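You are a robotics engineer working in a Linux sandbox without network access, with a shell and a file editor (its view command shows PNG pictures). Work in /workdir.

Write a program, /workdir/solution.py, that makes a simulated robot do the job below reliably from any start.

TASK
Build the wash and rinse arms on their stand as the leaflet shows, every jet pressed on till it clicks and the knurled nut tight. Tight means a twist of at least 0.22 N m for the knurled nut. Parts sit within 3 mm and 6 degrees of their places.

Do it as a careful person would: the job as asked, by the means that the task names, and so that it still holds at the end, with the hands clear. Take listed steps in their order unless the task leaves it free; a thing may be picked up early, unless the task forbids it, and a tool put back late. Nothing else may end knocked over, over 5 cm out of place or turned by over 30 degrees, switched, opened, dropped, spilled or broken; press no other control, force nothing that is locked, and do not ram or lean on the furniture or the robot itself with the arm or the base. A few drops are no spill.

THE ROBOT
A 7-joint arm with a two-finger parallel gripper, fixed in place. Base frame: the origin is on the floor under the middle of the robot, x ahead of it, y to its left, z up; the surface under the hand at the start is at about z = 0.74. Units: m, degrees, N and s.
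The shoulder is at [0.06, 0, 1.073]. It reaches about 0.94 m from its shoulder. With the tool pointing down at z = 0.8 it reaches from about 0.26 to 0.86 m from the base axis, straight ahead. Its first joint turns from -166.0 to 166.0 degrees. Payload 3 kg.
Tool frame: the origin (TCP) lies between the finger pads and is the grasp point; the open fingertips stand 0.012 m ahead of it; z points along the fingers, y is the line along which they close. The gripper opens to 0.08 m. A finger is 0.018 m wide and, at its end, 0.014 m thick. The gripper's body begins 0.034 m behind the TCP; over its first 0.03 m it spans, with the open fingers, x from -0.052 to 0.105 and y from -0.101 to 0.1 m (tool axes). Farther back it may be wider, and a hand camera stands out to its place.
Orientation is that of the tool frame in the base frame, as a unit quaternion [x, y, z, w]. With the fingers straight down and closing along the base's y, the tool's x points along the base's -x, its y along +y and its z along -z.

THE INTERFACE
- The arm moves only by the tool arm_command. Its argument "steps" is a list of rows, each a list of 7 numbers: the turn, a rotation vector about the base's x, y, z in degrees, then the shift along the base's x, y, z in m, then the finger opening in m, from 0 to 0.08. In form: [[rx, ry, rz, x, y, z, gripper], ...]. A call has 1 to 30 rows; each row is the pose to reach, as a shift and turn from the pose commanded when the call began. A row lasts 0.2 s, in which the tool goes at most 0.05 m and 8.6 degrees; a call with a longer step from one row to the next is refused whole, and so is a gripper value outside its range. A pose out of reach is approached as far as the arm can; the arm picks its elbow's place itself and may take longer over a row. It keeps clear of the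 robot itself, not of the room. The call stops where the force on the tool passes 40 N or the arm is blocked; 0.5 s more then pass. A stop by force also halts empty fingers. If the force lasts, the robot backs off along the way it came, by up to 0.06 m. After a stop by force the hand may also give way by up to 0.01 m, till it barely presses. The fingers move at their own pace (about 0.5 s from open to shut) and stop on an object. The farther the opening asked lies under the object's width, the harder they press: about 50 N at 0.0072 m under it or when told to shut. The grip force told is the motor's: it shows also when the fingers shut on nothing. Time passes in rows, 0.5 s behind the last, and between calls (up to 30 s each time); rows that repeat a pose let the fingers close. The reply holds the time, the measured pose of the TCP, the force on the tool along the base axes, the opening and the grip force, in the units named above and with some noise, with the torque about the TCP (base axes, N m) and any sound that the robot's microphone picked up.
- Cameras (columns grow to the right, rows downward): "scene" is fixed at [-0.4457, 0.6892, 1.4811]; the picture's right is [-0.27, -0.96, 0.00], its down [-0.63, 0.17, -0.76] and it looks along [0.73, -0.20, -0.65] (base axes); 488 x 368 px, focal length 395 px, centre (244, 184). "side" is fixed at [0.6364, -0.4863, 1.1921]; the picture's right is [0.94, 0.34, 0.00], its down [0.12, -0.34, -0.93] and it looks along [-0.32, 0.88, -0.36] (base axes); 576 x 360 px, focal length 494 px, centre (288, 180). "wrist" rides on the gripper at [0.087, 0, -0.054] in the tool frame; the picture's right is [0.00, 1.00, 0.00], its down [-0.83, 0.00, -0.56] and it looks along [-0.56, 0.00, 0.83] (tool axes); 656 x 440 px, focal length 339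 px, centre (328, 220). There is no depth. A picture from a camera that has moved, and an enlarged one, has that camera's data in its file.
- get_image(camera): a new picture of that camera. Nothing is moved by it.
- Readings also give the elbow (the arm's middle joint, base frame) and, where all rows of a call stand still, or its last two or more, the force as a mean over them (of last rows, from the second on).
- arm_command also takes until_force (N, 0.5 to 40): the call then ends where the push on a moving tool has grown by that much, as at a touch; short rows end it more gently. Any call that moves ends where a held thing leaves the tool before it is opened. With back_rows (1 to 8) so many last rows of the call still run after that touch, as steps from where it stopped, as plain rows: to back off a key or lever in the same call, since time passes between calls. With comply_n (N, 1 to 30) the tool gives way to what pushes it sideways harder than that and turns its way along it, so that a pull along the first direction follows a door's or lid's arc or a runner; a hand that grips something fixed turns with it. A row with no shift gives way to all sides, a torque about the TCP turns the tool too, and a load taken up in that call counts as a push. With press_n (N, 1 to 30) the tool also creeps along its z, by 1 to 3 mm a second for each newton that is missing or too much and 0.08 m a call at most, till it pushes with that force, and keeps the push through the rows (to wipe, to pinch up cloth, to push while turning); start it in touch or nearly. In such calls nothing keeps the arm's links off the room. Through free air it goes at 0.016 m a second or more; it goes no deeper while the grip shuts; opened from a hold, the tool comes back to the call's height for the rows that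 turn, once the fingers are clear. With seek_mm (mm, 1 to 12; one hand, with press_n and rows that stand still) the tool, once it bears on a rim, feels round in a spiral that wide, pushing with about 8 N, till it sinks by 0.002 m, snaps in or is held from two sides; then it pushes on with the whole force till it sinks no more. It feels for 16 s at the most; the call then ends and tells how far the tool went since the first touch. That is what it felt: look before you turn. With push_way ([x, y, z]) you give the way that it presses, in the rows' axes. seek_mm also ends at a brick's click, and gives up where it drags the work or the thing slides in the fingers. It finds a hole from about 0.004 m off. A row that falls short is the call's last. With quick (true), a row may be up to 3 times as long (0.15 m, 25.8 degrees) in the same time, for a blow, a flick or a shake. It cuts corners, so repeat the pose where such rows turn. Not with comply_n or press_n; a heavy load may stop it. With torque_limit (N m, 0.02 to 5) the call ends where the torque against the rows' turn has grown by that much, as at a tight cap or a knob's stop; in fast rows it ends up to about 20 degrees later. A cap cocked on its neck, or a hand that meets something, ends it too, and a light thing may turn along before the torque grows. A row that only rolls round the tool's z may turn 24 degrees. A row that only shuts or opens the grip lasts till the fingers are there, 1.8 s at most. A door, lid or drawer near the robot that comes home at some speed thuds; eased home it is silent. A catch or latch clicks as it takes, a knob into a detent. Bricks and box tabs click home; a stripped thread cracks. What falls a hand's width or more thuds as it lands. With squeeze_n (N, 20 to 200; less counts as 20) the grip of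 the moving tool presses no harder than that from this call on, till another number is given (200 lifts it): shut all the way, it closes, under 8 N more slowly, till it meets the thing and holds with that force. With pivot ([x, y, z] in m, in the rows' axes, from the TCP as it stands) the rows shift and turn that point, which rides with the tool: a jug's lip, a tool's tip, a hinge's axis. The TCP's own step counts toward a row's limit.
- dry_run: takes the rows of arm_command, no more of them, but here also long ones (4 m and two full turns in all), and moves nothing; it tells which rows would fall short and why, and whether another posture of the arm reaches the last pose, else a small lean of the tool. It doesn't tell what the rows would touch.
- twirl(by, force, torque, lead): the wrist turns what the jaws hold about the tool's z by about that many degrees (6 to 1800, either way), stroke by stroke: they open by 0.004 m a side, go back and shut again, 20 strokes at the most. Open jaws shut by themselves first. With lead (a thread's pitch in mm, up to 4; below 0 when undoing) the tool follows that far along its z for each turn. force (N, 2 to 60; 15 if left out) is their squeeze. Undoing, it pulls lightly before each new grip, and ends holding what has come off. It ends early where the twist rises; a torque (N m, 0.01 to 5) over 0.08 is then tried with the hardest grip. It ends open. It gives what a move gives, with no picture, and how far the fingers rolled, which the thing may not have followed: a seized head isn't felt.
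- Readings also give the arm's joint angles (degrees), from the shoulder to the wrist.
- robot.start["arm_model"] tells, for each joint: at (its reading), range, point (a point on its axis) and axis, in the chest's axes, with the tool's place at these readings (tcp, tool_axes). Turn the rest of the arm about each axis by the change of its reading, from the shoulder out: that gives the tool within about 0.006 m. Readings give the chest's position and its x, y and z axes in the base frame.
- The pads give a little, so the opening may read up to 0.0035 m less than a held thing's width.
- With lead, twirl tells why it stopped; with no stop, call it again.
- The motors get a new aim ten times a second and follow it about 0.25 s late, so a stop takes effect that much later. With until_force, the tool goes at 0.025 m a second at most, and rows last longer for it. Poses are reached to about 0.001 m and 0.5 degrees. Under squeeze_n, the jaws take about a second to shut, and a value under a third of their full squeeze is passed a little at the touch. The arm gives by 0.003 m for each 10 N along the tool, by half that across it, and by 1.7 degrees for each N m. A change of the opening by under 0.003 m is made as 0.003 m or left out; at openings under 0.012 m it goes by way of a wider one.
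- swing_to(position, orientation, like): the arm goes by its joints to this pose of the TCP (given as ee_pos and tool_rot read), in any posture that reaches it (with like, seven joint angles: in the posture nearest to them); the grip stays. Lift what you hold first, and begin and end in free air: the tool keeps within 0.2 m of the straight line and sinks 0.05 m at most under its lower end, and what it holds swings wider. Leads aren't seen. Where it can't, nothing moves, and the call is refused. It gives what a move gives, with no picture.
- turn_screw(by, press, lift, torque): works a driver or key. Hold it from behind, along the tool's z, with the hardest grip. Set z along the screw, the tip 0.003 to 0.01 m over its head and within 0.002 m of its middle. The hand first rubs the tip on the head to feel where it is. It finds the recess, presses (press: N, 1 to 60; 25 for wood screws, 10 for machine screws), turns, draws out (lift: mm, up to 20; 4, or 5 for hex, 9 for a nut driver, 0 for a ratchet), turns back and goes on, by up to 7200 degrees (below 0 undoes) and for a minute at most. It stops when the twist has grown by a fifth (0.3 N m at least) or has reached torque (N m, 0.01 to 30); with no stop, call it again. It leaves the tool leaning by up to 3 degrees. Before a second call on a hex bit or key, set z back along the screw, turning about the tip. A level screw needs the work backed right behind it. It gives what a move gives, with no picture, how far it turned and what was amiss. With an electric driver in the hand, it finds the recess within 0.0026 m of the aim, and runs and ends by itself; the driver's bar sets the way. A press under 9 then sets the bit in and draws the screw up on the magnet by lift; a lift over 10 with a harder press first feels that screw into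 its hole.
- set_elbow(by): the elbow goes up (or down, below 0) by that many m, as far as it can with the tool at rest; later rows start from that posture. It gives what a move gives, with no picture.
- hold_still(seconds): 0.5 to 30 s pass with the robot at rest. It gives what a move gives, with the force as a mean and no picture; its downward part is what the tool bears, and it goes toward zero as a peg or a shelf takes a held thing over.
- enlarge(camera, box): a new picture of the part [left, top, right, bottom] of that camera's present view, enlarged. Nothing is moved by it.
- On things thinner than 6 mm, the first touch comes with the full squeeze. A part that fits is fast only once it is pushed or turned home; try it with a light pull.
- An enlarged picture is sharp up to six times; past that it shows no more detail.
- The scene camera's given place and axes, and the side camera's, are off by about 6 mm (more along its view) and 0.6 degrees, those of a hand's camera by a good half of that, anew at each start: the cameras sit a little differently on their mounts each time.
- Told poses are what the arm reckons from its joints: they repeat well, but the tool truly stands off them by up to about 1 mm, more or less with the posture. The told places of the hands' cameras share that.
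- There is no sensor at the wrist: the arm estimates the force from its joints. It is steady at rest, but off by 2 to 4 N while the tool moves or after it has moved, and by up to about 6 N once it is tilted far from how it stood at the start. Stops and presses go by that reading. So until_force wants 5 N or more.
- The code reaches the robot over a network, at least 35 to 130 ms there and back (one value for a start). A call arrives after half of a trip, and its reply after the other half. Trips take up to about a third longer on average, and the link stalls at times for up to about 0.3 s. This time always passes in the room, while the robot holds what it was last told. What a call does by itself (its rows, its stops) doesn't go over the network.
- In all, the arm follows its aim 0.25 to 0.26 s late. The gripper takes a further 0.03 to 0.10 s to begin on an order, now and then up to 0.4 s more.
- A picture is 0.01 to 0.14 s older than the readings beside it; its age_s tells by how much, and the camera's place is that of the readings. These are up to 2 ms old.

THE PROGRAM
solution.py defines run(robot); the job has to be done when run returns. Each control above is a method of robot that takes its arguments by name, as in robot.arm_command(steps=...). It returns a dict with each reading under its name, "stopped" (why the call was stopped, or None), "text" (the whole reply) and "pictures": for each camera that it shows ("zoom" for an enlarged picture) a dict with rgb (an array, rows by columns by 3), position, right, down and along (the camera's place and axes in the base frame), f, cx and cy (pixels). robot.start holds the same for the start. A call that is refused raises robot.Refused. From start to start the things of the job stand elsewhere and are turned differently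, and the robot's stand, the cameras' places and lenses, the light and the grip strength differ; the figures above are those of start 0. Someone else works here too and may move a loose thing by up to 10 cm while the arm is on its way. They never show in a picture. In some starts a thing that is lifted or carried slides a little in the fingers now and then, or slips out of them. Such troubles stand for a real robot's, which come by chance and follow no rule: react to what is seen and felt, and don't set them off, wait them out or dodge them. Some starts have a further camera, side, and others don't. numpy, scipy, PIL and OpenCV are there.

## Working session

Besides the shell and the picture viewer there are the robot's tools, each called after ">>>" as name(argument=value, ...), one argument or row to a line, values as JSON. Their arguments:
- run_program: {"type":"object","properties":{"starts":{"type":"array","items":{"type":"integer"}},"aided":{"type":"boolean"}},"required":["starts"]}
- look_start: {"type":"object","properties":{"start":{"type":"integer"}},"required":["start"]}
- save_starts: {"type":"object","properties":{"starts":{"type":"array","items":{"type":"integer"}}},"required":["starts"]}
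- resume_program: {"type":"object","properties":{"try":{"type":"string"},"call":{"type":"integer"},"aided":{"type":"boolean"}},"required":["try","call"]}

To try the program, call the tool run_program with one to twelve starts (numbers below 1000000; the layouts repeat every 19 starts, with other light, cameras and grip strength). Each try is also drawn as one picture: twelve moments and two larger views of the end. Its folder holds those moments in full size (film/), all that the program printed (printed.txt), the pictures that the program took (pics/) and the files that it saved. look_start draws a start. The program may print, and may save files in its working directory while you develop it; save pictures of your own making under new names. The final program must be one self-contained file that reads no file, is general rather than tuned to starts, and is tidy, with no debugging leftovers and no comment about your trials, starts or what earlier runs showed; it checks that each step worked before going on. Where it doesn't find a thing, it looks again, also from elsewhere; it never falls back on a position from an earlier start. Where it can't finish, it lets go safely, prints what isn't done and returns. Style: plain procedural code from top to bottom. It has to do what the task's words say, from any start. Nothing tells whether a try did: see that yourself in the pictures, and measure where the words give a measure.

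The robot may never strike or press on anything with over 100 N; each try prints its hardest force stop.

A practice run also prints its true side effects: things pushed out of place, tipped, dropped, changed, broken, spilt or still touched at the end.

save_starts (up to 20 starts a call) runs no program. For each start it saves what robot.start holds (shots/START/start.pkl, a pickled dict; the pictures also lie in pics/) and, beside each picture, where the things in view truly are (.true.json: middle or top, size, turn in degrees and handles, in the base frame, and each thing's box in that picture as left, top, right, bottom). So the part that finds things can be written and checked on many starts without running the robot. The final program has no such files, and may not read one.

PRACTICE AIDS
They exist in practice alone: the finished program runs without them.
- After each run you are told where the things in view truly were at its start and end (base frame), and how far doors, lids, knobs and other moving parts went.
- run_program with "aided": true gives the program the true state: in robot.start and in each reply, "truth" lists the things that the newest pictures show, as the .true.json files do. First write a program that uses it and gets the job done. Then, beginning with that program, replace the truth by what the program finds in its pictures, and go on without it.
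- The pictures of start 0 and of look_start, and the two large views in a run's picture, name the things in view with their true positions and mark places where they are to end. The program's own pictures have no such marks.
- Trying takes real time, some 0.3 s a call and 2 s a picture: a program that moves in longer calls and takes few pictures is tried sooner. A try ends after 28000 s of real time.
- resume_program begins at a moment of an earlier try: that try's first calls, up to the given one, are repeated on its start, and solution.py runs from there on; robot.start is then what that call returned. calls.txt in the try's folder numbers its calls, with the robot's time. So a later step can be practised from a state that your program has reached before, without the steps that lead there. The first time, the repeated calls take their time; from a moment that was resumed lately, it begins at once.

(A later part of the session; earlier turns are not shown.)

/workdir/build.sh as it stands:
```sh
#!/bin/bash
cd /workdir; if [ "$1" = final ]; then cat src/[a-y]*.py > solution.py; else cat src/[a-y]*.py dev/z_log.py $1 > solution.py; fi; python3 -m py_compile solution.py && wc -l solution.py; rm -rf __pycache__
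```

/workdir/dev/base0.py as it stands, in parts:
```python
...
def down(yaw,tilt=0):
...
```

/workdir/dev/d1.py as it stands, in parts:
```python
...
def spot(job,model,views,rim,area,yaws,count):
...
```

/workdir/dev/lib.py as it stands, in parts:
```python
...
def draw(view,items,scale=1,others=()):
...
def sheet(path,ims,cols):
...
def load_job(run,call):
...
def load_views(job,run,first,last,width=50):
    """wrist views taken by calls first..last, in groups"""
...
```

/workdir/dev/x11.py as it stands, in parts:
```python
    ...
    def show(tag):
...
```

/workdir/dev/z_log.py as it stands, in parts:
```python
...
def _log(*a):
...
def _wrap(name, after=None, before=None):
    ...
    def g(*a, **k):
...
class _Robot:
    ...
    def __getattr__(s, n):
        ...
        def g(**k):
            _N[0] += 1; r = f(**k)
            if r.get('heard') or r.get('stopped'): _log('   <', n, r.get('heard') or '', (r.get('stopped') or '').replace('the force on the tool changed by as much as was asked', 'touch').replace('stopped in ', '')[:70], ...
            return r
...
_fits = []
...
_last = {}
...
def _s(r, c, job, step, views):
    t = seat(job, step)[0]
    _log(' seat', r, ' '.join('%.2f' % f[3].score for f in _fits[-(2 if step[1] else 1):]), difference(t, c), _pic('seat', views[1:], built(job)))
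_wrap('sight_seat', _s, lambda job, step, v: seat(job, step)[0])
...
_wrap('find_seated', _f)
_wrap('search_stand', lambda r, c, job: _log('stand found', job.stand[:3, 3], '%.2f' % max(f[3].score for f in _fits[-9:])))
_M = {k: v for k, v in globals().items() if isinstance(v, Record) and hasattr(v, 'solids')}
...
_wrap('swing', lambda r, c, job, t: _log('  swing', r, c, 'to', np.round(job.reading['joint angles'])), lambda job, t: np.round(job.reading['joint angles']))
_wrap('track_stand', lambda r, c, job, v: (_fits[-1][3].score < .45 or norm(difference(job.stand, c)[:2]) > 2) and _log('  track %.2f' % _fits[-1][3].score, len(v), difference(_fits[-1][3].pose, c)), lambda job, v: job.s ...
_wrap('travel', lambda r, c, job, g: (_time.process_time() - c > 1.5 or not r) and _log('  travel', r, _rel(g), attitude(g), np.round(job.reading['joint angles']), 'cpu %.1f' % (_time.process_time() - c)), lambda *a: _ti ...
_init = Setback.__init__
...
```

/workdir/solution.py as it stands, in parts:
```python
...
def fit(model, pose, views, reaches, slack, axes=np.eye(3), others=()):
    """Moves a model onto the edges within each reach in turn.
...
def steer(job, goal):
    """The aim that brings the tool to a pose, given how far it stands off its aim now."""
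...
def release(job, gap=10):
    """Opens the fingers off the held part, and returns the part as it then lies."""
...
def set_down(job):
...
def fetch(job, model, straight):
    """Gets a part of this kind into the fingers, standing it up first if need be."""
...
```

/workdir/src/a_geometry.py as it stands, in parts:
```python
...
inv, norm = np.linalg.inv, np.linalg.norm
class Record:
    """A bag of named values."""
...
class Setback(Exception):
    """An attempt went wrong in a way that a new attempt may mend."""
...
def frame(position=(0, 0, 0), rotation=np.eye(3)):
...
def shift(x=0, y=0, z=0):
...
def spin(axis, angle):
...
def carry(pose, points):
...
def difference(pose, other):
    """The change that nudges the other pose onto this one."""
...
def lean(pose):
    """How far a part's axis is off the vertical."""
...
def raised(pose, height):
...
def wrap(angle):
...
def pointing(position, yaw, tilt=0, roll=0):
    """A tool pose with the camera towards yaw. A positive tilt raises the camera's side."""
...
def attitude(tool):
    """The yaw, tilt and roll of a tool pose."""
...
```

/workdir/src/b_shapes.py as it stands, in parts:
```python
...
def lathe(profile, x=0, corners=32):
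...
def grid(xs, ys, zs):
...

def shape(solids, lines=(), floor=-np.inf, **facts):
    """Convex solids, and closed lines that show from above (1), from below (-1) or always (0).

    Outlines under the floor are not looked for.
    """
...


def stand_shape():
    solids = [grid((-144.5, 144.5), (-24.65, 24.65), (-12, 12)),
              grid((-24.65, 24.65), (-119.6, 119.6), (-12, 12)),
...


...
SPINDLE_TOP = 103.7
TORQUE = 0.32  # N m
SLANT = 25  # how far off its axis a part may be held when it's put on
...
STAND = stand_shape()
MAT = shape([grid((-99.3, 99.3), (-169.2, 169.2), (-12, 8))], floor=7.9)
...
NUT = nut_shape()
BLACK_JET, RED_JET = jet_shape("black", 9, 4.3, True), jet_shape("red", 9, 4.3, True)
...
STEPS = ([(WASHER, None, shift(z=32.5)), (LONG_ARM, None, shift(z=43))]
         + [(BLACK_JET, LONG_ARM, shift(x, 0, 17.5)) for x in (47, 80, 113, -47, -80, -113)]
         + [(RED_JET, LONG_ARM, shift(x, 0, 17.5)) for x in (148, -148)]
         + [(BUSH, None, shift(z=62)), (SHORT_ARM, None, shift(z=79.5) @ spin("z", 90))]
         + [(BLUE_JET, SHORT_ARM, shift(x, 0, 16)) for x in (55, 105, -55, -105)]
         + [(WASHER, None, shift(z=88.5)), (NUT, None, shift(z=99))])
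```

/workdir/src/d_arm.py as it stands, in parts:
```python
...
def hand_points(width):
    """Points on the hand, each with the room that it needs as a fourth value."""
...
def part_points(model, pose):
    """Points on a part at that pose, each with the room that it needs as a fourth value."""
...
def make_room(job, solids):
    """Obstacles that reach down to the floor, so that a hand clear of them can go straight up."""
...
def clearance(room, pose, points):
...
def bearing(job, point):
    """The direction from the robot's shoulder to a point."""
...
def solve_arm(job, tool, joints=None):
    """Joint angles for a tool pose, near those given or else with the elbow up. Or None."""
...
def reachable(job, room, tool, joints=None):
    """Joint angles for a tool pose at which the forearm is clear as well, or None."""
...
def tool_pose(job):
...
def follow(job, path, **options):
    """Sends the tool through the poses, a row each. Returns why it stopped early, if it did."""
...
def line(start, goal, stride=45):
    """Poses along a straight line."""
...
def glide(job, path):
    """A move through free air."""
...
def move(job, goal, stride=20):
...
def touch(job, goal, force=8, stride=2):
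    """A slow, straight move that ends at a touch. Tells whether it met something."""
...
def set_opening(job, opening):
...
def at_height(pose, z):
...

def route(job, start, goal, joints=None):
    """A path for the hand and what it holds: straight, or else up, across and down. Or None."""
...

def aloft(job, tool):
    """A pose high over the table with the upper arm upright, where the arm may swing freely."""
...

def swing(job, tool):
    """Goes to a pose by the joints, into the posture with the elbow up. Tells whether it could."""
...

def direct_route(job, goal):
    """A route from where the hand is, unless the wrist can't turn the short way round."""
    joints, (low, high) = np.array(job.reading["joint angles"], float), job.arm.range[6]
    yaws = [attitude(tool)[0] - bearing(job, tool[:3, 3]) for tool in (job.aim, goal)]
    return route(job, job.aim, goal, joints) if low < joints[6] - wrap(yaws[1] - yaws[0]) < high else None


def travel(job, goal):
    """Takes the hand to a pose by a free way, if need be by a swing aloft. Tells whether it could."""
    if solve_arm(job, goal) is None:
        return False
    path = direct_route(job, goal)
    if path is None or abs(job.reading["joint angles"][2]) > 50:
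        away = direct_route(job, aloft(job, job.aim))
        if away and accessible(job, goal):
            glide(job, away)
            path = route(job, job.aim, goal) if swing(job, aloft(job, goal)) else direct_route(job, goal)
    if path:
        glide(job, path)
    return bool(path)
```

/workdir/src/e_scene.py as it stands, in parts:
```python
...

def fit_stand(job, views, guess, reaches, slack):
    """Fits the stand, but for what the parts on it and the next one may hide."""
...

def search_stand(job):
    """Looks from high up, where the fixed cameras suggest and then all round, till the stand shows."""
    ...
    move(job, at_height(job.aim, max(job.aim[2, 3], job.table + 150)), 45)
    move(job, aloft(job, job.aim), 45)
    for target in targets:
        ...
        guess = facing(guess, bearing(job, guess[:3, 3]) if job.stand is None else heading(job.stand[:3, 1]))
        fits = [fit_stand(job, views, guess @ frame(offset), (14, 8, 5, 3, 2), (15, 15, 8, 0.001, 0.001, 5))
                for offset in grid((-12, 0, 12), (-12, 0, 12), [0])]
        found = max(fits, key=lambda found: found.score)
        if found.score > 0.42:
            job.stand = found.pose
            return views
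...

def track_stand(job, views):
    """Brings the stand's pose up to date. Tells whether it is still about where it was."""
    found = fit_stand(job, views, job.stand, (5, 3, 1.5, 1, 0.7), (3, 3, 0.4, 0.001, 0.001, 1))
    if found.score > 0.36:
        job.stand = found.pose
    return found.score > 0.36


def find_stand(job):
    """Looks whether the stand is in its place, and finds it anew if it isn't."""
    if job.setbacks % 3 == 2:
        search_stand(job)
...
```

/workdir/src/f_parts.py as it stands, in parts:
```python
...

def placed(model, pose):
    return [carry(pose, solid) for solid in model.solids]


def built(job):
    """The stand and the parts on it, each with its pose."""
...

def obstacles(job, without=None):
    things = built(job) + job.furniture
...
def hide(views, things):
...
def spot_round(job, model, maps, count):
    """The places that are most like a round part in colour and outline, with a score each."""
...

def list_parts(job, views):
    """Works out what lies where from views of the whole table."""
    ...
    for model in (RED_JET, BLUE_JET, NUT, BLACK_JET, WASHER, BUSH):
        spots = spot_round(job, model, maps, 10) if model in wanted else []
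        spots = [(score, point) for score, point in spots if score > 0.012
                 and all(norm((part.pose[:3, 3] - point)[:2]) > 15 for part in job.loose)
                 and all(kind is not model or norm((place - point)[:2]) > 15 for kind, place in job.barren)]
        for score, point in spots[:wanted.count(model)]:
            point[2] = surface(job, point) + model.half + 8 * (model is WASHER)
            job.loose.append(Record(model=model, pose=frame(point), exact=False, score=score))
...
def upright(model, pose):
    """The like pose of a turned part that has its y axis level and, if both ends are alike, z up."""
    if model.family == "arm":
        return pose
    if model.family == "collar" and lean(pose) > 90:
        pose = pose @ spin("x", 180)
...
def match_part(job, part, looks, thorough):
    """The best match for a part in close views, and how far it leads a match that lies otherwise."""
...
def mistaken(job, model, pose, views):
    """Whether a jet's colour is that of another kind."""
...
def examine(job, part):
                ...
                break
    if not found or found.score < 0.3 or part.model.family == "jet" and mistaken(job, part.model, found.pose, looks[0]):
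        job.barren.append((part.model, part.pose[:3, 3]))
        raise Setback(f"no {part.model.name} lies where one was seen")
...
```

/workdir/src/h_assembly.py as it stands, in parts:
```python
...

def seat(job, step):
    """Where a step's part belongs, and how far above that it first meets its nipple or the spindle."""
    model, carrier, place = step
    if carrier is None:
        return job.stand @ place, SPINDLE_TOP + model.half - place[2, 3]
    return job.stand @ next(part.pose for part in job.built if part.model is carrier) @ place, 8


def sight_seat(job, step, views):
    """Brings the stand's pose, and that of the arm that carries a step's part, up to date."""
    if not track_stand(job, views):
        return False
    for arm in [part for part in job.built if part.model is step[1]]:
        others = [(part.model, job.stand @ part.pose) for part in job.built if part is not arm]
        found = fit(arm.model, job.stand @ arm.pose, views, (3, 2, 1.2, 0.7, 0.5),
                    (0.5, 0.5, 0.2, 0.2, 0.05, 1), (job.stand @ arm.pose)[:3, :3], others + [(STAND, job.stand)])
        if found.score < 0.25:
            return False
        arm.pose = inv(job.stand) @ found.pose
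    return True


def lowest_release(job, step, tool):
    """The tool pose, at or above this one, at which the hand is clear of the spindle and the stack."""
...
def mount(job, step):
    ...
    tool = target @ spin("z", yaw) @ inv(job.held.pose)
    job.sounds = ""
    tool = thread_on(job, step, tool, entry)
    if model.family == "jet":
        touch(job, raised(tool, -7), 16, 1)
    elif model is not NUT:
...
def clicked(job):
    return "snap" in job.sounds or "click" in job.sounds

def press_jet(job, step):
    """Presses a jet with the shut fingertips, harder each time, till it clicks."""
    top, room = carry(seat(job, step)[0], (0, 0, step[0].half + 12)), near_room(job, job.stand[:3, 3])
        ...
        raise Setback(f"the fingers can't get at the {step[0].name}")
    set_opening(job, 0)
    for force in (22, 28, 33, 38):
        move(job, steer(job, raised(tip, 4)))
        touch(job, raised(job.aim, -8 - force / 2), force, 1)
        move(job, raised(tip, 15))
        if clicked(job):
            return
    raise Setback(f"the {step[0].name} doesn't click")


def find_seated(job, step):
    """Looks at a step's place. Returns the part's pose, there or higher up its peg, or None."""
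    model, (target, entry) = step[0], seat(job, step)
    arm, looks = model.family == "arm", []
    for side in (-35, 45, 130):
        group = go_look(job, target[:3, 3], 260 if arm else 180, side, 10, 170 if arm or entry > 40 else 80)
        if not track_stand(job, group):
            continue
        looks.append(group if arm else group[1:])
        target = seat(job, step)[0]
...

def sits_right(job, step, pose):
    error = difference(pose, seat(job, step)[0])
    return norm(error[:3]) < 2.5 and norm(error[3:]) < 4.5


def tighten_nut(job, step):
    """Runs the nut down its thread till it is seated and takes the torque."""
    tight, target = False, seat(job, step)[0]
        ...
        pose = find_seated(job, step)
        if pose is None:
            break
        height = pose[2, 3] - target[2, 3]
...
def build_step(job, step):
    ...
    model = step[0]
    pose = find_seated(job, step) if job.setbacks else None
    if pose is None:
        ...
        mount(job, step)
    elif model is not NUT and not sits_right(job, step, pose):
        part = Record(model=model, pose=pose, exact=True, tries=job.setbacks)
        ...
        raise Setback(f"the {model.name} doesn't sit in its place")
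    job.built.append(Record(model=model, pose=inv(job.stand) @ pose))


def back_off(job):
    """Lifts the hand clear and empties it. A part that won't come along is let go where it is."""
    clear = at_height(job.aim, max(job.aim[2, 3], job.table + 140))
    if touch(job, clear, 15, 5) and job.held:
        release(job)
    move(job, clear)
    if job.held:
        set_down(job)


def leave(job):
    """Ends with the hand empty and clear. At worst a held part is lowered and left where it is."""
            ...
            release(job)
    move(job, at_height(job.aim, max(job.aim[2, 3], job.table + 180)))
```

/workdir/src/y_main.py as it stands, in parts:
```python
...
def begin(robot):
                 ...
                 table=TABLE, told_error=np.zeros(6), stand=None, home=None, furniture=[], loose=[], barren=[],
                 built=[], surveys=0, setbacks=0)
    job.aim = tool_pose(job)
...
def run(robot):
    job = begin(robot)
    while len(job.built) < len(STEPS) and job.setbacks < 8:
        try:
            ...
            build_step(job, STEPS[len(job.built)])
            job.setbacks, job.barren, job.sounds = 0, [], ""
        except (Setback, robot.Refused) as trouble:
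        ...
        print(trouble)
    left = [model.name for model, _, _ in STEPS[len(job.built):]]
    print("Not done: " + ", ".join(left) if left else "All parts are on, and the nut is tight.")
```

```bash
cd /workdir && python3 - <<'E'
def edit(p,*pairs):
    s=open(p).read()
    for a,b in pairs:
        if isinstance(a,tuple):
            i=s.index(a[0]); j=s.index(a[1],i) if a[1] else len(s); s=s[:i]+b+s[j:]
        else:
            assert a in s,(p,a); s=s.replace(a,b)
    open(p,'w').write(s)
open('dev/ed.py','w').write('''def edit(p,*pairs):
    p='/workdir/'+p; s=open(p).read()
    for a,b in pairs:
        if isinstance(a,tuple):
            i=s.index(a[0]); j=s.index(a[1],i) if a[1] else len(s); s=s[:i]+b+s[j:]
        else:
            assert a in s,(p,a); s=s.replace(a,b)
    open(p,'w').write(s)
''')
edit('src/d_arm.py',
(('def route(','def aloft('),'''def route(job, start, goal):
    """A free path for the hand and what it holds: straight, or else up, across and down. Or None."""
    canopy = carry(job.stand, lathe([(210, 0), (210, 106)], corners=12))
    rooms = make_room(job, obstacles(job)), make_room(job, [canopy])
    points = hand_points(job.opening)
    if job.held:
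        points = np.vstack([hand_points(job.held.width), part_points(job.held.model, job.held.pose)])
    for z in np.r_[0, np.arange(min(start[2, 3], goal[2, 3]), job.table + 360, 20)]:
        first, last = (at_height(end, max(z, end[2, 3])) for end in (start, goal))
        if all(clearance(room, pose, points) > 8 for pose in line(last, first, 15) + [last] for room in rooms):
            legs = (start, first), (first, last), (last, goal)
            return sum((line(*leg) for leg in legs if not np.allclose(*leg)), []) + [goal] * 2
    return None


def passable(job, path, joints=None):
    """Whether there is a path, and the arm can follow it from these joint angles."""
    room = make_room(job, obstacles(job))
    for pose in path or ():
        joints = reachable(job, room, pose, joints)
        if joints is None:
            return False
    return bool(path)


'''),
(('def aloft(','def swing('),'''def aloft(job, tool, radius=610):
    """A pose high over the table, where the arm may swing freely."""
    shoulder = carry(job.arm.chest, job.arm.points[0])
    outward = shift(*shoulder[:2], job.table + 340) @ spin("z", bearing(job, tool[:3, 3]))
    return pointing(carry(outward, (radius, 0, 0)), attitude(tool)[0])


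def accessible(job, goal):
    above = aloft(job, goal)
    return (solve_arm(job, goal) is not None and solve_arm(job, above) is not None
            and passable(job, route(job, above, goal)))


'''),
(('def direct_route(',None),'''def direct_route(job, goal):
    """A route that the arm can follow from where it is, with the wrist turning the short way. Or None."""
    joints, (low, high) = np.array(job.reading["joint angles"], float), job.arm.range[6]
    yaws = [attitude(tool)[0] - bearing(job, tool[:3, 3]) for tool in (job.aim, goal)]
    path = route(job, job.aim, goal) if low < joints[6] - wrap(yaws[1] - yaws[0]) < high else None
    return path if passable(job, path, joints) else None


def travel(job, goal):
    """Takes the hand to a pose by a free way, if need be by a swing aloft. Tells whether it could."""
    if solve_arm(job, goal) is None:
        return False
    path = direct_route(job, goal)
    if (path is None or abs(job.reading["joint angles"][2]) > 55) and accessible(job, goal):
        away = route(job, job.aim, aloft(job, job.aim, UPRIGHT))
        if away:
            glide(job, away)
            path = route(job, job.aim, goal) if swing(job, aloft(job, goal)) else direct_route(job, goal)
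    if path:
        glide(job, path)
    return bool(path)
'''))
edit('src/b_shapes.py',('TORQUE =','UPRIGHT = 555  # how far out the hand is aloft when the upper arm stands upright and can untwist\nTORQUE ='))
edit('src/e_scene.py',
(('def fit_stand(','def search_stand'),'''def place_of(job, step):
    """A step's place on the stand, given how the arms that are on it have settled."""
    model, carrier, place = step
    return job.arms[carrier.name] @ place if carrier else job.arms.get(model.name, place)


def built(job, stand=None):
    """The stand and the parts on it, each with its pose."""
    stand = job.stand if stand is None else stand
    return [(STAND, stand)] + [(step[0], stand @ place_of(job, step)) for step in STEPS[:job.done]]


def fit_stand(job, views, guess, reaches, slack):
    """Fits the stand and the parts on it as one, but for what the next part may hide."""
    parts, guess = built(job, np.eye(4)), at_height(guess, job.table)
    whole = shape([solid for model, pose in parts for solid in placed(model, pose)],
                  [(carry(pose, loop), side) for model, pose in parts for loop, side in model.lines], STAND.floor)
    coming = [(step[0], guess @ place_of(job, step)) for step in STEPS[job.done:][:1]]
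    return fit(whole, guess, views, reaches, slack, others=coming)


'''),
(('        fits = [fit_stand(job, views, guess @','        found = max(fits'),'''        slack = (15, 15, 8 if job.home is None else 1, 0.001, 0.001, 5)
        fits = [fit_stand(job, views, guess @ frame(offset), (10, 6, 4, 3, 2), slack)
                for offset in grid(range(-24, 25, 12), range(-24, 25, 12), [0])]
'''),
('    move(job, aloft(job, job.aim), 45)','    move(job, aloft(job, job.aim, UPRIGHT), 45)'),
(('def track_stand(','def find_stand'),'''def track_stand(job, views):
    """Brings the stand's pose up to date. Tells whether it is still about where it was."""
    found = fit_stand(job, views, job.stand, (5, 3, 1.5, 1), (3, 3, 0.4, 0.001, 0.001, 1))
    if found.score < 0.36:
        return False
    others = built(job, found.pose)[1:] + [(step[0], found.pose @ place_of(job, step)) for step in STEPS[job.done:][:1]]
    job.stand = fit(STAND, found.pose, views, (1.2, 0.9, 0.7), (1, 1, 0.3, 0.001, 0.001, 0.5), others=others).pose
    return True


'''))
edit('src/f_parts.py',
(('def placed(','def obstacles'),''),
('STEPS[len(job.built):]]\n    job.loose = []','STEPS[job.done:]]\n    known, job.loose = job.loose, []'),
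(('        spots = spot_round(job, model, maps, 10) if','        for score, point in spots[:wanted'),'''        spots = spot_round(job, model, maps, 10) if model in wanted else []
        before = [part.pose[:3, 3] for part in known if part.model is model]
        taken = [part.pose[:3, 3] for part in job.loose] + [place for kind, place in job.barren if kind is model]
        spots = sorted(((score * (1 + 2 * beside(point, before)), point) for score, point in spots
                        if score > 0.012 and not beside(point, taken)), key=lambda spot: -spot[0])
'''),
('def list_parts(','''def beside(point, places):
    return any(norm((place - point)[:2]) < 15 for place in places)


def list_parts('''),
('''    if not found or found.score < 0.3 or part.model.family == "jet" and mistaken(job, part.model, found.pose, looks[0]):
''','''    if not found:
        raise Setback(f"the {part.model.name} can't be looked at")
    if found.score < 0.3 or part.model.family == "jet" and mistaken(job, part.model, found.pose, looks[0]):
'''))
edit('src/b_shapes.py',('def zzz','def zzz')) if 0 else None
edit('src/a_geometry.py',('def shape(','def shape(')) if 0 else None
s=open('src/b_shapes.py').read(); t=open('src/a_geometry.py').read()
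f='src/b_shapes.py' if 'def stand_shape' in s else 'src/a_geometry.py'
edit(f,('def stand_shape():','''def placed(model, pose):
    return [carry(pose, solid) for solid in model.solids]


def stand_shape():'''))
edit('src/h_assembly.py',
(('def seat(','def lowest_release'),'''def seat(job, step):
    """Where a step's part belongs, and how far above that it first meets its nipple or the spindle."""
    model, carrier, place = step
    return job.stand @ place_of(job, step), 8 if carrier else SPINDLE_TOP + model.half - place[2, 3]


def sight_seat(job, step, views):
    """Brings the stand's pose, and that of the arm that carries a step's part, up to date."""
    if not track_stand(job, views):
        return False
    arm = step[1]
    if arm:
        pose, others = job.stand @ job.arms[arm.name], [thing for thing in built(job) if thing[0] is not arm]
        found = fit(arm, pose, views, (3, 2, 1.2, 0.7, 0.5), (0.5, 0.5, 0.2, 0.2, 0.05, 1), pose[:3, :3], others)
        if found.score < 0.25:
            return False
        job.arms[arm.name] = inv(job.stand) @ found.pose
    return True


'''),
('touch(job, raised(tool, -7), 16, 1)','touch(job, raised(tool, -4), 10, 1)'),
(('    set_opening(job, 0)\n    for force in','def find_seated'),'''    set_opening(job, 0)
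    move(job, steer(job, raised(tip, 4)))
    follow(job, [job.aim] * 3)
    unloaded, force = np.array(job.reading["mean force"]), np.zeros(3)
    for _ in range(14):
        deeper = np.clip((PRESS + 3 * job.setbacks - force[2]) / 4, 0, 3)
        goal = shift(*np.clip(0.13 * force[:2], -1.2, 1.2), -deeper) @ job.aim
        if follow(job, [goal] * 4) or clicked(job) or tool_pose(job)[2, 3] < tip[2, 3] - 7:
            break
        force = job.reading["mean force"] - unloaded
    move(job, raised(tip, 15), 5)
    if not clicked(job):
        raise Setback(f"the {step[0].name} doesn't click")


'''),
('"""Presses a jet with the shut fingertips, harder each time, till it clicks."""','''"""Presses a jet with the shut fingertips, harder and harder, till it clicks.

    An arm tips when it is pressed beyond its rest, so the hand yields sideways to keep the jet straight.
    """'''),
('        if not track_stand(job, group):\n            continue\n        looks.append','        if not sight_seat(job, step, group):\n            continue\n        looks.append'),
('''        found = max(fits, key=lambda found: found.score)
        if found.score > 0.33 and len(looks) > 1 or found.score > 0.6 and model.family == "jet":
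''','''        found = max(fits, key=lambda found: found.score)
        if found.score > 0.33 and len(looks) > 1 or found.score > 0.5 and clicked(job):
'''),
(('def sits_right(','def tighten_nut'),'''def sits_right(job, step, pose):
    """Whether a part is in its place. A jet that has clicked only has to be on the right nipple."""
    error, latched = difference(pose, seat(job, step)[0]), step[0].family == "jet" and clicked(job)
    return norm(error[:3]) < 8 if latched else norm(error[:3]) < 2.8 and norm(error[3:]) < 5


'''),
('    job.built.append(Record(model=model, pose=inv(job.stand) @ pose))\n','''    if model.family == "arm":
        job.arms[model.name] = inv(job.stand) @ pose
'''),
('    if pose is None:\n        fetch(','    if pose is None and not (model.family == "jet" and clicked(job)):\n        fetch('),
('    elif model is not NUT and not sits_right','    elif pose is not None and model is not NUT and not sits_right'),
(('def back_off(','def leave('),'''def back_off(job):
    """Lifts the hand clear of the stand and empties it. A part that won't come along is let go."""
    if job.stand is not None and norm((job.aim - job.stand)[:2, 3]) < 200:
        clear = at_height(job.aim, max(job.aim[2, 3], job.table + 135))
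        if touch(job, clear, 15, 5) and job.held:
            release(job)
    if job.held:
        set_down(job)


'''),
('''    move(job, at_height(job.aim, max(job.aim[2, 3], job.table + 180)))
''','''    if job.stand is not None:
        glide(job, route(job, job.aim, aloft(job, job.aim, UPRIGHT)) or [raised(job.aim, 40)])
'''))
edit('src/b_shapes.py',('TORQUE =','PRESS = 36  # N, the most that a jet gets at first\nTORQUE ='))
edit('src/y_main.py',('built=[], surveys','done=0, arms={}, surveys'),('len(job.built)','job.done'),('job.setbacks < 8','job.setbacks < 10'),
('            job.setbacks, job.barren, job.sounds = 0, [], ""','            job.done, job.setbacks, job.barren, job.sounds = job.done + 1, 0, [], ""'))
edit('dev/z_log.py',('len(job.built)','job.done'),
("_fits[-1][3].score < .45 or","not r or _fits[-2][3].score < .42 or"),("'  track %.2f' % _fits[-1][3].score","'  track', r, '%.2f' % _fits[-1 - r][3].score"),
("    _log(' seat', r,","    if job.held: _log(' seat', r,"),("_fits[-(2 if step[1] else 1):]","_fits[-(3 if step[1] else 2):]"),("_fits[-9:]","_fits[-25:]"),
("(r.get('stopped') or '')","(r.get('stopped') or '').split('; the comm')[0]"),
("_wrap('search_stand'","_wrap('follow', lambda r, c, job, path, **k: job.opening == 0 and len(path) == 4 and _last.setdefault('p', []).append('%.0f/%.0f' % (job.reading['wrist_force'][2], norm(job.reading['wrist_force'][:2]))))\n_wrap('press_jet', lambda r, c, *a: _log(' press', *_last.pop('p', [])))\n_wrap('search_stand'"),
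("(_time.process_time() - c > 1.5 or not r) and","(_time.process_time() - c > 1.5 or not r and _last.get('t') != _N[0]) and not _last.update(t=_N[0]) and"))
E
grep -n "job.built" src/*.py; grep -n "clicked(job)" src/*.py; ./build.sh; python3 -m pyflakes solution.py 2>/dev/null | head
```

```text
src/h_assembly.py:93:def clicked(job):
src/h_assembly.py:116:        if follow(job, [goal] * 4) or clicked(job) or tool_pose(job)[2, 3] < tip[2, 3] - 7:
src/h_assembly.py:120:    if not clicked(job):
src/h_assembly.py:137:        if found.score > 0.33 and len(looks) > 1 or found.score > 0.5 and clicked(job):
src/h_assembly.py:144:    error, latched = difference(pose, seat(job, step)[0]), step[0].family == "jet" and clicked(job)
src/h_assembly.py:174:    if pose is None and not (model.family == "jet" and clicked(job)):
src/h_assembly.py:182:    if model.family == "jet" and not clicked(job):
1668 solution.py
```

```bash
cd /workdir/dev && python3 - <<'E'
from ed import edit
edit('src/h_assembly.py',('return "snap" in job.sounds or "click" in job.sounds','return "snap" in job.sounds'),
('    job.sounds = ""\n    tool = thread_on','    job.sounds, job.offered = "", True\n    tool = thread_on'),
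('find_seated(job, step) if job.setbacks else None','find_seated(job, step) if job.offered else None'))
edit('src/y_main.py',('done=0, arms={},','done=0, arms={}, offered=False,'),('            job.done, job.setbacks, job.barren, job.sounds = job.done + 1, 0, [], ""','            job.done += 1\n            job.setbacks, job.barren, job.sounds, job.offered = 0, [], "", False'))
E
cd ..; ./build.sh; cat > show.sh <<'E'
#!/bin/bash
# show.sh run [before] : setbacks with context
for d in /workdir/runs/$1*; do echo "== $(basename $d) $(tail -1 $d/log.txt)"; grep -B${2:-3} -e SETBACK -e Traceback $d/log.txt | grep -v -e "^--" -e " swing " -e survey | cut -c1-${3:-140} | head -${4:-16}; done
E
chmod +x show.sh
```

```text
1669 solution.py
```

>>> run_program(
  starts=[0,4,7,9,11,16],
)

```text
start 0: the program ran to its end; ended at 1446 s after 904 calls; force stops 0; side effects: none; picture: runs/023_start0/film.png
truly, at the start (base frame, m): spray arm stand middle [0.333, 0.476, 0.792], turned -48.0 degrees; thrust washer middle [0.261, 0.728, 0.758], turned -45.0 degrees; long wash arm middle [0.066, 0.726, 0.76], turned -133.0 degrees; spacer bush middle [0.518, 0.387, 0.759], turned -73.0 degrees; short rinse arm middle [0.685, 0.263, 0.758], turned -160.0 degrees; thrust washer middle [0.587, 0.403, 0.758], turned -45.0 degrees; black wash jet middle [0.054, 0.628, 0.757], turned -33.0 degrees; black wash jet middle [0.049, 0.537, 0.757], turned 19.0 degrees; black wash jet middle [-0.011, 0.569, 0.749], turned -14.0 degrees; black wash jet middle [0.112, 0.57, 0.757], turned 57.0 degrees; black wash jet middle [0.175, 0.548, 0.749], turned -75.0 degrees; black wash jet middle [0.219, 0.611, 0.749], turned 45.0 degrees; red drive jet middle [0.223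, 0.776, 0.757], turned -160.0 degrees; red drive jet middle [0.152, 0.715, 0.757], turned 7.0 degrees; blue rinse jet middle [0.469, 0.33, 0.756], turned 45.0 degrees; blue rinse jet middle [0.48, 0.367, 0.748], turned 22.0 degrees
truly, at the end (base frame, m): spray arm stand middle [0.333, 0.476, 0.792], turned -48.0 degrees; thrust washer middle [0.333, 0.475, 0.828], turned -115.0 degrees; long wash arm middle [0.333, 0.476, 0.787], turned 132.0 degrees; spacer bush middle [0.333, 0.476, 0.802], turned -74.0 degrees; short rinse arm middle [0.333, 0.475, 0.823], turned -138.0 degrees; thrust washer middle [0.333, 0.476, 0.772], turned -69.0 degrees; black wash jet middle [0.279, 0.536, 0.801], turned 132.0 degrees; black wash jet middle [0.301, 0.511, 0.801], turned -162.0 degrees; black wash jet middle [0.257, 0.56, 0.801], turned 86.0 degrees; black wash jet middle [0.409, 0.393, 0.801], turned 43.0 degrees; black wash jet middle [0.365, 0.442, 0.801], turned -13.0 degrees; black wash jet middle [0.387, 0.417, 0.801], turned 20.0 degrees; red drive jet middle [0.234, 0.586, 0.801], turned 22.0 degrees; red drive jet middle [0.432, 0.367, 0.801], turned -9.0 degrees; blue rinse jet middle [0.41, 0.546, 0.835], turned 103.0 degrees; blue rinse jet middle [0.373, 0.512, 0.835], turned -11.0 degrees
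All parts are on, and the nut is tight.

start 4: the program ran to its end; ended at 1359 s after 875 calls; force stops 0; side effects: none; picture: runs/023_start4/film.png
truly, at the start (base frame, m): spray arm stand middle [0.249, 0.548, 0.792], turned 0.0 degrees; thrust washer middle [-0.013, 0.636, 0.758], turned 4.0 degrees; long wash arm middle [-0.126, 0.503, 0.76], turned 94.0 degrees; spacer bush middle [0.429, 0.669, 0.755], turned 10.0 degrees; short rinse arm middle [0.628, 0.534, 0.758], turned -179.0 degrees; thrust washer middle [0.48, 0.65, 0.758], turned 0.0 degrees; black wash jet middle [-0.025, 0.428, 0.757], turned 7.0 degrees; black wash jet middle [0.01, 0.353, 0.757], turned 133.0 degrees; black wash jet middle [0.066, 0.356, 0.749], turned -87.0 degrees; black wash jet middle [-0.077, 0.474, 0.757], turned -61.0 degrees; black wash jet middle [0.035, 0.48, 0.757], turned 30.0 degrees; black wash jet middle [-0.021, 0.533, 0.757], turned -47.0 degrees; red drive jet middle [-0.016, 0.771, 0.749], turned 8.0 degrees; red drive jet middle [0.024, 0.742, 0.749], turned -77.0 degrees; blue rinse jet middle [0.66, 0.6, 0.748], turned -21.0 degrees; blue rinse jet middle [0.453, 0.377, 0.756], turned 149.0 degrees
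truly, at the end (base frame, m): spray arm stand middle [0.249, 0.548, 0.792], turned 0.0 degrees; thrust washer middle [0.249, 0.549, 0.828], turned -85.0 degrees; long wash arm middle [0.248, 0.548, 0.787], turned 0.0 degrees; spacer bush middle [0.249, 0.549, 0.802], turned -58.0 degrees; short rinse arm middle [0.248, 0.548, 0.823], turned 90.0 degrees; thrust washer middle [0.248, 0.548, 0.772], turned -37.0 degrees; black wash jet middle [0.201, 0.548, 0.801], turned -150.0 degrees; black wash jet middle [0.168, 0.548, 0.801], turned -28.0 degrees; black wash jet middle [0.328, 0.549, 0.801], turned -50.0 degrees; black wash jet middle [0.135, 0.548, 0.801], turned 131.0 degrees; black wash jet middle [0.295, 0.549, 0.801], turned 56.0 degrees; black wash jet middle [0.361, 0.549, 0.801], turned -26.0 degrees; red drive jet middle [0.1, 0.548, 0.801], turned -149.0 degrees; red drive jet middle [0.396, 0.549, 0.801], turned -62.0 degrees; blue rinse jet middle [0.249, 0.443, 0.835], turned -116.0 degrees; blue rinse jet middle [0.248, 0.653, 0.835], turned -68.0 degrees
All parts are on, and the nut is tight.

start 7: the program ran to its end; ended at 1360 s after 835 calls; force stops 0; side effects: none; picture: runs/023_start7/film.png
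truly, at the start (base frame, m): spray arm stand middle [0.516, -0.375, 0.792], turned -135.0 degrees; thrust washer middle [0.764, -0.297, 0.758], turned -135.0 degrees; long wash arm middle [0.762, -0.122, 0.76], turned -45.0 degrees; spacer bush middle [0.557, -0.561, 0.751], turned -63.0 degrees; short rinse arm middle [0.158, -0.587, 0.757], turned -69.0 degrees; thrust washer middle [0.438, -0.622, 0.758], turned -135.0 degrees; black wash jet middle [0.779, -0.07, 0.749], turned -18.0 degrees; black wash jet middle [0.603, -0.108, 0.757], turned 159.0 degrees; black wash jet middle [0.629, -0.262, 0.749], turned 87.0 degrees; black wash jet middle [0.637, -0.091, 0.757], turned -35.0 degrees; black wash jet middle [0.585, -0.19, 0.749], turned -155.0 degrees; black wash jet middle [0.543, -0.171, 0.749], turned -170.0 degrees; red drive jet middle [0.865, -0.355, 0.749], turned -139.0 degrees; red drive jet middle [0.828, -0.281, 0.757], turned 48.0 degrees; blue rinse jet middle [0.277, -0.374, 0.748], turned 44.0 degrees; blue rinse jet middle [0.28, -0.514, 0.756], turned -166.0 degrees
truly, at the end (base frame, m): spray arm stand middle [0.516, -0.375, 0.792], turned -135.0 degrees; thrust washer middle [0.764, -0.297, 0.758], turned -135.0 degrees; long wash arm middle [0.516, -0.375, 0.787], turned -135.0 degrees; spacer bush middle [0.557, -0.561, 0.751], turned -63.0 degrees; short rinse arm middle [0.158, -0.587, 0.757], turned -69.0 degrees; black wash jet middle [0.572, -0.318, 0.801], turned 159.0 degrees; black wash jet middle [0.437, -0.456, 0.801], turned 109.0 degrees; black wash jet middle [0.629, -0.262, 0.749], turned 87.0 degrees; black wash jet middle [0.549, -0.342, 0.801], turned 96.0 degrees; black wash jet middle [0.483, -0.409,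 0.801], turned 160.0 degrees; black wash jet middle [0.46, -0.432, 0.801], turned -60.0 degrees; red drive jet middle [0.865, -0.355, 0.749], turned -139.0 degrees; red drive jet middle [0.828, -0.281, 0.757], turned 48.0 degrees; blue rinse jet middle [0.277, -0.374, 0.748], turned 44.0 degrees; blue rinse jet middle [0.279, -0.515, 0.756], turned -157.0 degrees; blue rinse jet middle [0.286, -0.712, 0.748], turned 117.0 degrees
Step 2: the part left the fingers
Step 3: the fingers can't get at the black jet
Step 4: the fingers can't get at the black jet
Step 5: the fingers can't get at the black jet
Step 6: the fingers can't get at the black jet
Step 7: the fingers can't get at the black jet
Step 8: the fingers can't get at the black jet
Step 8: the fingers can't get at the black jet
Step 8: the fingers can't get at the black jet
Step 8: the fingers can't get at the black jet
Step 8: the fingers can't get at the black jet
Step 8: the fingers can't get at the black jet
Step 8: the fingers can't get at the black jet
Step 8: the fingers can't get at the black jet
Step 8: the fingers can't get at the black jet
Step 8: the fingers can't get at the black jet
Not done: black jet, red jet, red jet, bush, short arm, blue jet, blue jet, blue jet, blue jet, washer, nut

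start 9: the program ran to its end; ended at 1535 s after 982 calls; force stops 0; side effects: none; picture: runs/023_start9/film.png
truly, at the start (base frame, m): spray arm stand middle [0.354, 0.42, 0.792], turned -47.0 degrees; thrust washer middle [0.262, 0.658, 0.758], turned -45.0 degrees; long wash arm middle [0.087, 0.656, 0.76], turned 45.0 degrees; spacer bush middle [0.504, 0.342, 0.752], turned 40.0 degrees; short rinse arm middle [0.691, 0.216, 0.758], turned 144.0 degrees; thrust washer middle [0.587, 0.332, 0.758], turned -45.0 degrees; black wash jet middle [0.058, 0.43, 0.749], turned -147.0 degrees; black wash jet middle [0.047, 0.539, 0.757], turned -29.0 degrees; black wash jet middle [0.081, 0.555, 0.757], turned -45.0 degrees; black wash jet middle [0.004, 0.453, 0.749], turned -137.0 degrees; black wash jet middle [0.141, 0.617, 0.757], turned 60.0 degrees; black wash jet middle [0.096, 0.594, 0.757], turned -82.0 degrees; red drive jet middle [0.316, 0.747, 0.749], turned 125.0 degrees; red drive jet middle [0.226, 0.612, 0.757], turned 120.0 degrees; blue rinse jet middle [0.571, 0.202, 0.756], turned -95.0 degrees; blue rinse jet middle [0.411, 0.23, 0.748], turned 133.0 degrees
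truly, at the end (base frame, m): spray arm stand middle [0.354, 0.42, 0.792], turned -47.0 degrees; thrust washer middle [0.353, 0.42, 0.828], turned -123.0 degrees; long wash arm middle [0.353, 0.421, 0.787], turned 132.0 degrees; spacer bush middle [0.354, 0.42, 0.802], turned -66.0 degrees; short rinse arm middle [0.354, 0.42, 0.823], turned 42.0 degrees; black wash jet middle [0.407, 0.361, 0.801], turned 128.0 degrees; black wash jet middle [0.3, 0.48, 0.801], turned 133.0 degrees; black wash jet middle [0.429, 0.337, 0.801], turned -109.0 degrees; black wash jet middle [0.278, 0.504, 0.801], turned 54.0 degrees; black wash jet middle [0.385, 0.386, 0.801], turned 57.0 degrees; black wash jet middle [0.322, 0.456, 0.801], turned 81.0 degrees; red drive jet middle [0.254, 0.53, 0.801], turned -31.0 degrees; red drive jet middle [0.453, 0.311, 0.801], turned 117.0 degrees; blue rinse jet middle [0.276, 0.35, 0.835], turned 163.0 degrees; blue rinse jet middle [0.395, 0.457, 0.835], turned 130.0 degrees; blue rinse jet middle [0.313, 0.383, 0.835], turned -180.0 degrees
Step 8: the black jet has been moved
Step 11: the part left the fingers
Step 11: no bush lies where one was seen
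All parts are on, and the nut is tight.

start 11: the program ran to its end; ended at 1244 s after 816 calls; force stops 0; side effects: none; picture: runs/023_start11/film.png
truly, at the start (base frame, m): spray arm stand middle [0.427, 0.51, 0.792], turned -44.0 degrees; thrust washer middle [0.368, 0.764, 0.758], turned -45.0 degrees; long wash arm middle [0.205, 0.758, 0.76], turned 49.0 degrees; spacer bush middle [0.778, 0.441, 0.751], turned 139.0 degrees; short rinse arm middle [0.661, 0.167, 0.757], turned 61.0 degrees; thrust washer middle [0.693, 0.439, 0.758], turned -45.0 degrees; black wash jet middle [0.172, 0.641, 0.757], turned -97.0 degrees; black wash jet middle [0.203, 0.545, 0.757], turned -109.0 degrees; black wash jet middle [0.148, 0.549, 0.749], turned -96.0 degrees; black wash jet middle [0.259, 0.612, 0.757], turned 77.0 degrees; black wash jet middle [0.288, 0.635, 0.757], turned 23.0 degrees; black wash jet middle [0.223, 0.673, 0.757], turned 88.0 degrees; red drive jet middle [0.167, 0.846, 0.749], turned 57.0 degrees; red drive jet middle [0.389, 0.804, 0.757], turned -166.0 degrees; blue rinse jet middle [0.557, 0.192, 0.756], turned 53.0 degrees; blue rinse jet middle [0.481, 0.235, 0.756], turned 80.0 degrees
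truly, at the end (base frame, m): spray arm stand middle [0.427, 0.51, 0.792], turned -44.0 degrees; thrust washer middle [0.427, 0.511, 0.772], turned -107.0 degrees; long wash arm middle [0.427, 0.511, 0.787], turned -45.0 degrees; spacer bush middle [0.427, 0.51, 0.802], turned 123.0 degrees; short rinse arm middle [0.427, 0.51, 0.823], turned 45.0 degrees; thrust washer middle [0.428, 0.51, 0.828], turned -86.0 degrees; black wash jet middle [0.347, 0.59, 0.801], turned 84.0 degrees; black wash jet middle [0.508, 0.431, 0.801], turned -116.0 degrees; black wash jet middle [0.37, 0.567, 0.801], turned 0.0 degrees; black wash jet middle [0.484, 0.454, 0.801], turned 75.0 degrees; black wash jet middle [0.461, 0.478, 0.801], turned -22.0 degrees; black wash jet middle [0.394, 0.544, 0.801], turned -86.0 degrees; red drive jet middle [0.322, 0.614, 0.801], turned -57.0 degrees; red drive jet middle [0.533, 0.407, 0.801], turned -94.0 degrees; blue rinse jet middle [0.353, 0.435, 0.835], turned 35.0 degrees; blue rinse jet middle [0.465, 0.549, 0.835], turned 79.0 degrees
All parts are on, and the nut is tight.

start 16: the program ran to its end; ended at 1512 s after 1001 calls; force stops 0; side effects: none; picture: runs/023_start16/film.png
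truly, at the start (base frame, m): spray arm stand middle [0.469, 0.38, 0.792], turned -41.0 degrees; thrust washer middle [0.403, 0.658, 0.758], turned -45.0 degrees; long wash arm middle [0.228, 0.655, 0.76], turned 45.0 degrees; spacer bush middle [0.702, 0.225, 0.759], turned -158.0 degrees; short rinse arm middle [0.725, 0.154, 0.758], turned 45.0 degrees; thrust washer middle [0.727, 0.328, 0.758], turned -45.0 degrees; black wash jet middle [0.264, 0.566, 0.757], turned 75.0 degrees; black wash jet middle [0.25, 0.43, 0.749], turned -36.0 degrees; black wash jet middle [0.182, 0.526, 0.757], turned 6.0 degrees; black wash jet middle [0.375, 0.534, 0.749], turned 94.0 degrees; black wash jet middle [0.271, 0.622, 0.757], turned 129.0 degrees; black wash jet middle [0.343, 0.524, 0.749], turned 49.0 degrees; red drive jet middle [0.452, 0.721, 0.749], turned -73.0 degrees; red drive jet middle [0.38, 0.74, 0.757], turned -36.0 degrees; blue rinse jet middle [0.86, 0.171, 0.748], turned 98.0 degrees; blue rinse jet middle [0.528, 0.125, 0.756], turned 37.0 degrees
truly, at the end (base frame, m): spray arm stand middle [0.469, 0.38, 0.792], turned -41.0 degrees; thrust washer middle [0.47, 0.38, 0.828], turned -130.0 degrees; long wash arm middle [0.469, 0.381, 0.787], turned -41.0 degrees; spacer bush middle [0.469, 0.38, 0.802], turned 155.0 degrees; short rinse arm middle [0.469, 0.38, 0.823], turned 49.0 degrees; black wash jet middle [0.408, 0.433, 0.801], turned -107.0 degrees; black wash jet middle [0.555, 0.307, 0.801], turned -36.0 degrees; black wash jet middle [0.383, 0.454, 0.801], turned 180.0 degrees; black wash jet middle [0.505, 0.35, 0.801], turned -94.0 degrees; black wash jet middle [0.433, 0.411, 0.801], turned -101.0 degrees; black wash jet middle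 [0.53, 0.329, 0.801], turned 49.0 degrees; red drive jet middle [0.581, 0.284, 0.801], turned -178.0 degrees; red drive jet middle [0.357, 0.477, 0.801], turned 176.0 degrees; blue rinse jet middle [0.537, 0.46, 0.835], turned -175.0 degrees; blue rinse jet middle [0.401, 0.3, 0.835], turned 2.0 degrees; blue rinse jet middle [0.505, 0.422, 0.835], turned 135.0 degrees
Step 6: no black jet lies where one was seen
Step 14: no blue jet lies where one was seen
Step 14: the fingers met something beside the blue jet
All parts are on, and the nut is tight.
```

```bash
cd /workdir && ./show.sh 023_start9 4 140 20; ./show.sh 023_start16 4 140 20; ./show.sh 023_start7 2 140 6; grep -h " press " runs/023*/log.txt | awk '{split($NF,a,"/"); split($(NF-1),b,"/"); printf "%s(%s) ", b[1],b[2]}'; echo; grep -h threaded runs/023*/log.txt | grep -v "at \[ *-\?0\. *-\?0\.\]" | wc -l; grep -h " track " runs/023*/log.txt | cut -c1-90 | head; cat > dev/h3.py <<'E'
from lib import *
import re
run='023_start7'; L=open(f'/workdir/runs/{run}/log.txt').read()
c=int(re.findall(r'^ *(\d+) +\d+ STEP 3',L,re.M)[0]); job=load_job(run,c); G=load_views(job,run,c,c+8)
part=min((p for p in job.loose if p.model is BLACK_JET),key=lambda p:norm((p.pose-job.stand)[:3,3]))
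f,l=match_part(job,part,G[:2],False); print(f.score,l,f.pose[:3,3],lean(f.pose))
for m,p in job.furniture:
    if m is MAT: print((inv(p)@f.pose)[:3,2:].T)
sheet('/workdir/tmp/m.png',[draw(g[1],[(BLACK_JET,f.pose)]+[t for t in job.furniture if t[0] is MAT]) for g in G[:2]],2)
E
cd dev; python3 h3.py
```

```text
== 023_start9 982  1534 END cpu 110
308   415  release z24.1 [2.1, -0.4, -1.8] [ 44.  39.  35. 144. -13. -11. -50.]
319   431  match black jet 2 False 0.82+0.25 [-267.4 -158.8   17.4] lean 0 
319   431  grasp cost 3 [17.3  0.2 -0.1] [0.  0.  4.5] open 34 True cpu 0.2
323   436 SETBACK the black jet has been moved
487   670  picked sc 0.67 [-0.2 -0.2  0.4 -0.2 -0.2 -0. ] w 25.1
489   670  grip 0.79/0.78 [ 0.3 -0.  -0.1 -0.   0.5 -0. ] d032
489   670  set down [ 308.7 -115.3   25.6] [-90.1  53.    0. ] lean 174 cpu 0.2
490   670    < arm_command thud row 14: the held thing left the tool z157.0 [2.1, -0.3, -0.9] 
490   674 SETBACK the part left the fingers
519   716  match bush 2 False 0.27+0.05 [-172.1   -6.7   15.9] lean 65 d033
519   716  match bush 2 True 0.27+0.11 [-172.1   -6.7   15.9] lean 65 d034
522   723  match bush 3 False 0.17+0.03 [-173.7  -11.1   16.6] lean 81 d035
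522   723  match bush 3 True 0.20+0.14 [-169.7   -9.4   12.7] lean 81 d036
522   723 SETBACK no bush lies where one was seen
== 023_start16 1001  1512 END cpu 114
275   361  match black jet 2 False 0.10+0.00 [-279.7   10.    17.8] lean 126 d018
275   361  match black jet 2 True 0.11+0.00 [-288.5    7.7   18.3] lean 120 d019
278   366  match black jet 3 False 0.08+0.02 [-276.3   10.2   16.6] lean 143 d020
278   366  match black jet 3 True 0.10+0.00 [-290.6    8.8   16.9] lean 129 d021
278   366 SETBACK no black jet lies where one was seen
658   894  match blue jet 2 False 0.26+0.03 [ 181.2 -159.4   18.9] lean 95 d049
658   894  match blue jet 2 True 0.22+0.02 [ 177.4 -154.5    7.5] lean 94 d050
661   899  match blue jet 3 False 0.18+0.03 [ 179.1 -161.    17.1] lean 136 d051
661   899  match blue jet 3 True 0.18+0.01 [ 177.3 -150.7    5.6] lean 85 d052
661   899 SETBACK no blue jet lies where one was seen
680   932 STEP 14 blue jet [105.   0.  16.]
686   942  match blue jet 2 False 0.83+0.47 [ 190.7 -185.8    7.6] lean 90 
686   942  grasp cost 353 [-83.7 -35.3   0. ] [ 5.5 -0.  10. ] open 26 False cpu 0.5
692   949    < arm_command  row 6: touch z21.0 [1.1, -1.0, -0.7] 
692   951 SETBACK the fingers met something beside the blue jet
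== 023_start7 835  1360 END cpu 257
 87   116  picked sc 0.58 [-0.1  0.2  0.1 -0.1  0.   0. ] w 31.8
 88   116    < arm_command  row 4: the held thing left the tool z137.0 [0.0, 0.8, -1.4] 
 88   118 SETBACK the part left the fingers
140   198 STEP 3 black jet [47.   0.  17.5]
146   208  match black jet 2 False 0.57+0.21 [-159.9   -0.3    9.7] lean 179 
146   208 SETBACK the fingers can't get at the black jet
17(0) 20(3) 20(2) 20(3) 12(2) 17(2) 22(2) 19(3) 17(3) 14(1) 19(5) 34(6) 17(2) 12(4) 20(2) 21(1) 11(0) 20(2) 21(2) 19(3) 25(2) 13(1) 24(3) 12(2) 8(2) 19(2) 22(5) 14(3) 9(1) 22(4) 19(3) 16(3) 13(1) 16(2) 14(2) 36(4) 16(2) 9(4) 15(4) 22(5) 24(2) 11(4) 13(1) 25(5) 18(3) 25(2) 16(2) 33(8) 23(5) 9(3) 13(5) 13(4) 10(3) 9(3) 17(4) 14(4) 8(2) 12(3) 11(3) 22(4) 18(4) 18(2) 10(3) 23(3) 34(8) 
4
802  1140   track True 0.40 2 [-0.   0.2  0.3 -0.   0.  -0.1]
415   561   track True 0.39 2 [-0.2 -0.7 -0.3  0.   0.  -0.1]Traceback (most recent call last):
  File "/workdir/dev/h3.py", line 4, in <module>
    c=int(re.findall(r'^ *(\d+) +\d+ STEP 3',L,re.M)[0]); job=load_job(run,c); G=load_views(job,run,c,c+8)
                                                              ~~~~~~~~^^^^^^^
  File "/workdir/dev/lib.py", line 59, in load_job
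    return un(pickle.load(open(f'/workdir/runs/{run}/job{call}.pkl','rb')))
  File "/workdir/dev/lib.py", line 57, in un
    if isinstance(o,dict): return M[o['_model']] if '_model' in o else Record(**{a:un(b) for a,b in o['_rec'].items()})
                                                                                   ~~^^^
  File "/workdir/dev/lib.py", line 57, in un
    if isinstance(o,dict): return M[o['_model']] if '_model' in o else Record(**{a:un(b) for a,b in o['_rec'].items()})
                                                                                                    ~^^^^^^^^
KeyError: '_rec'
```

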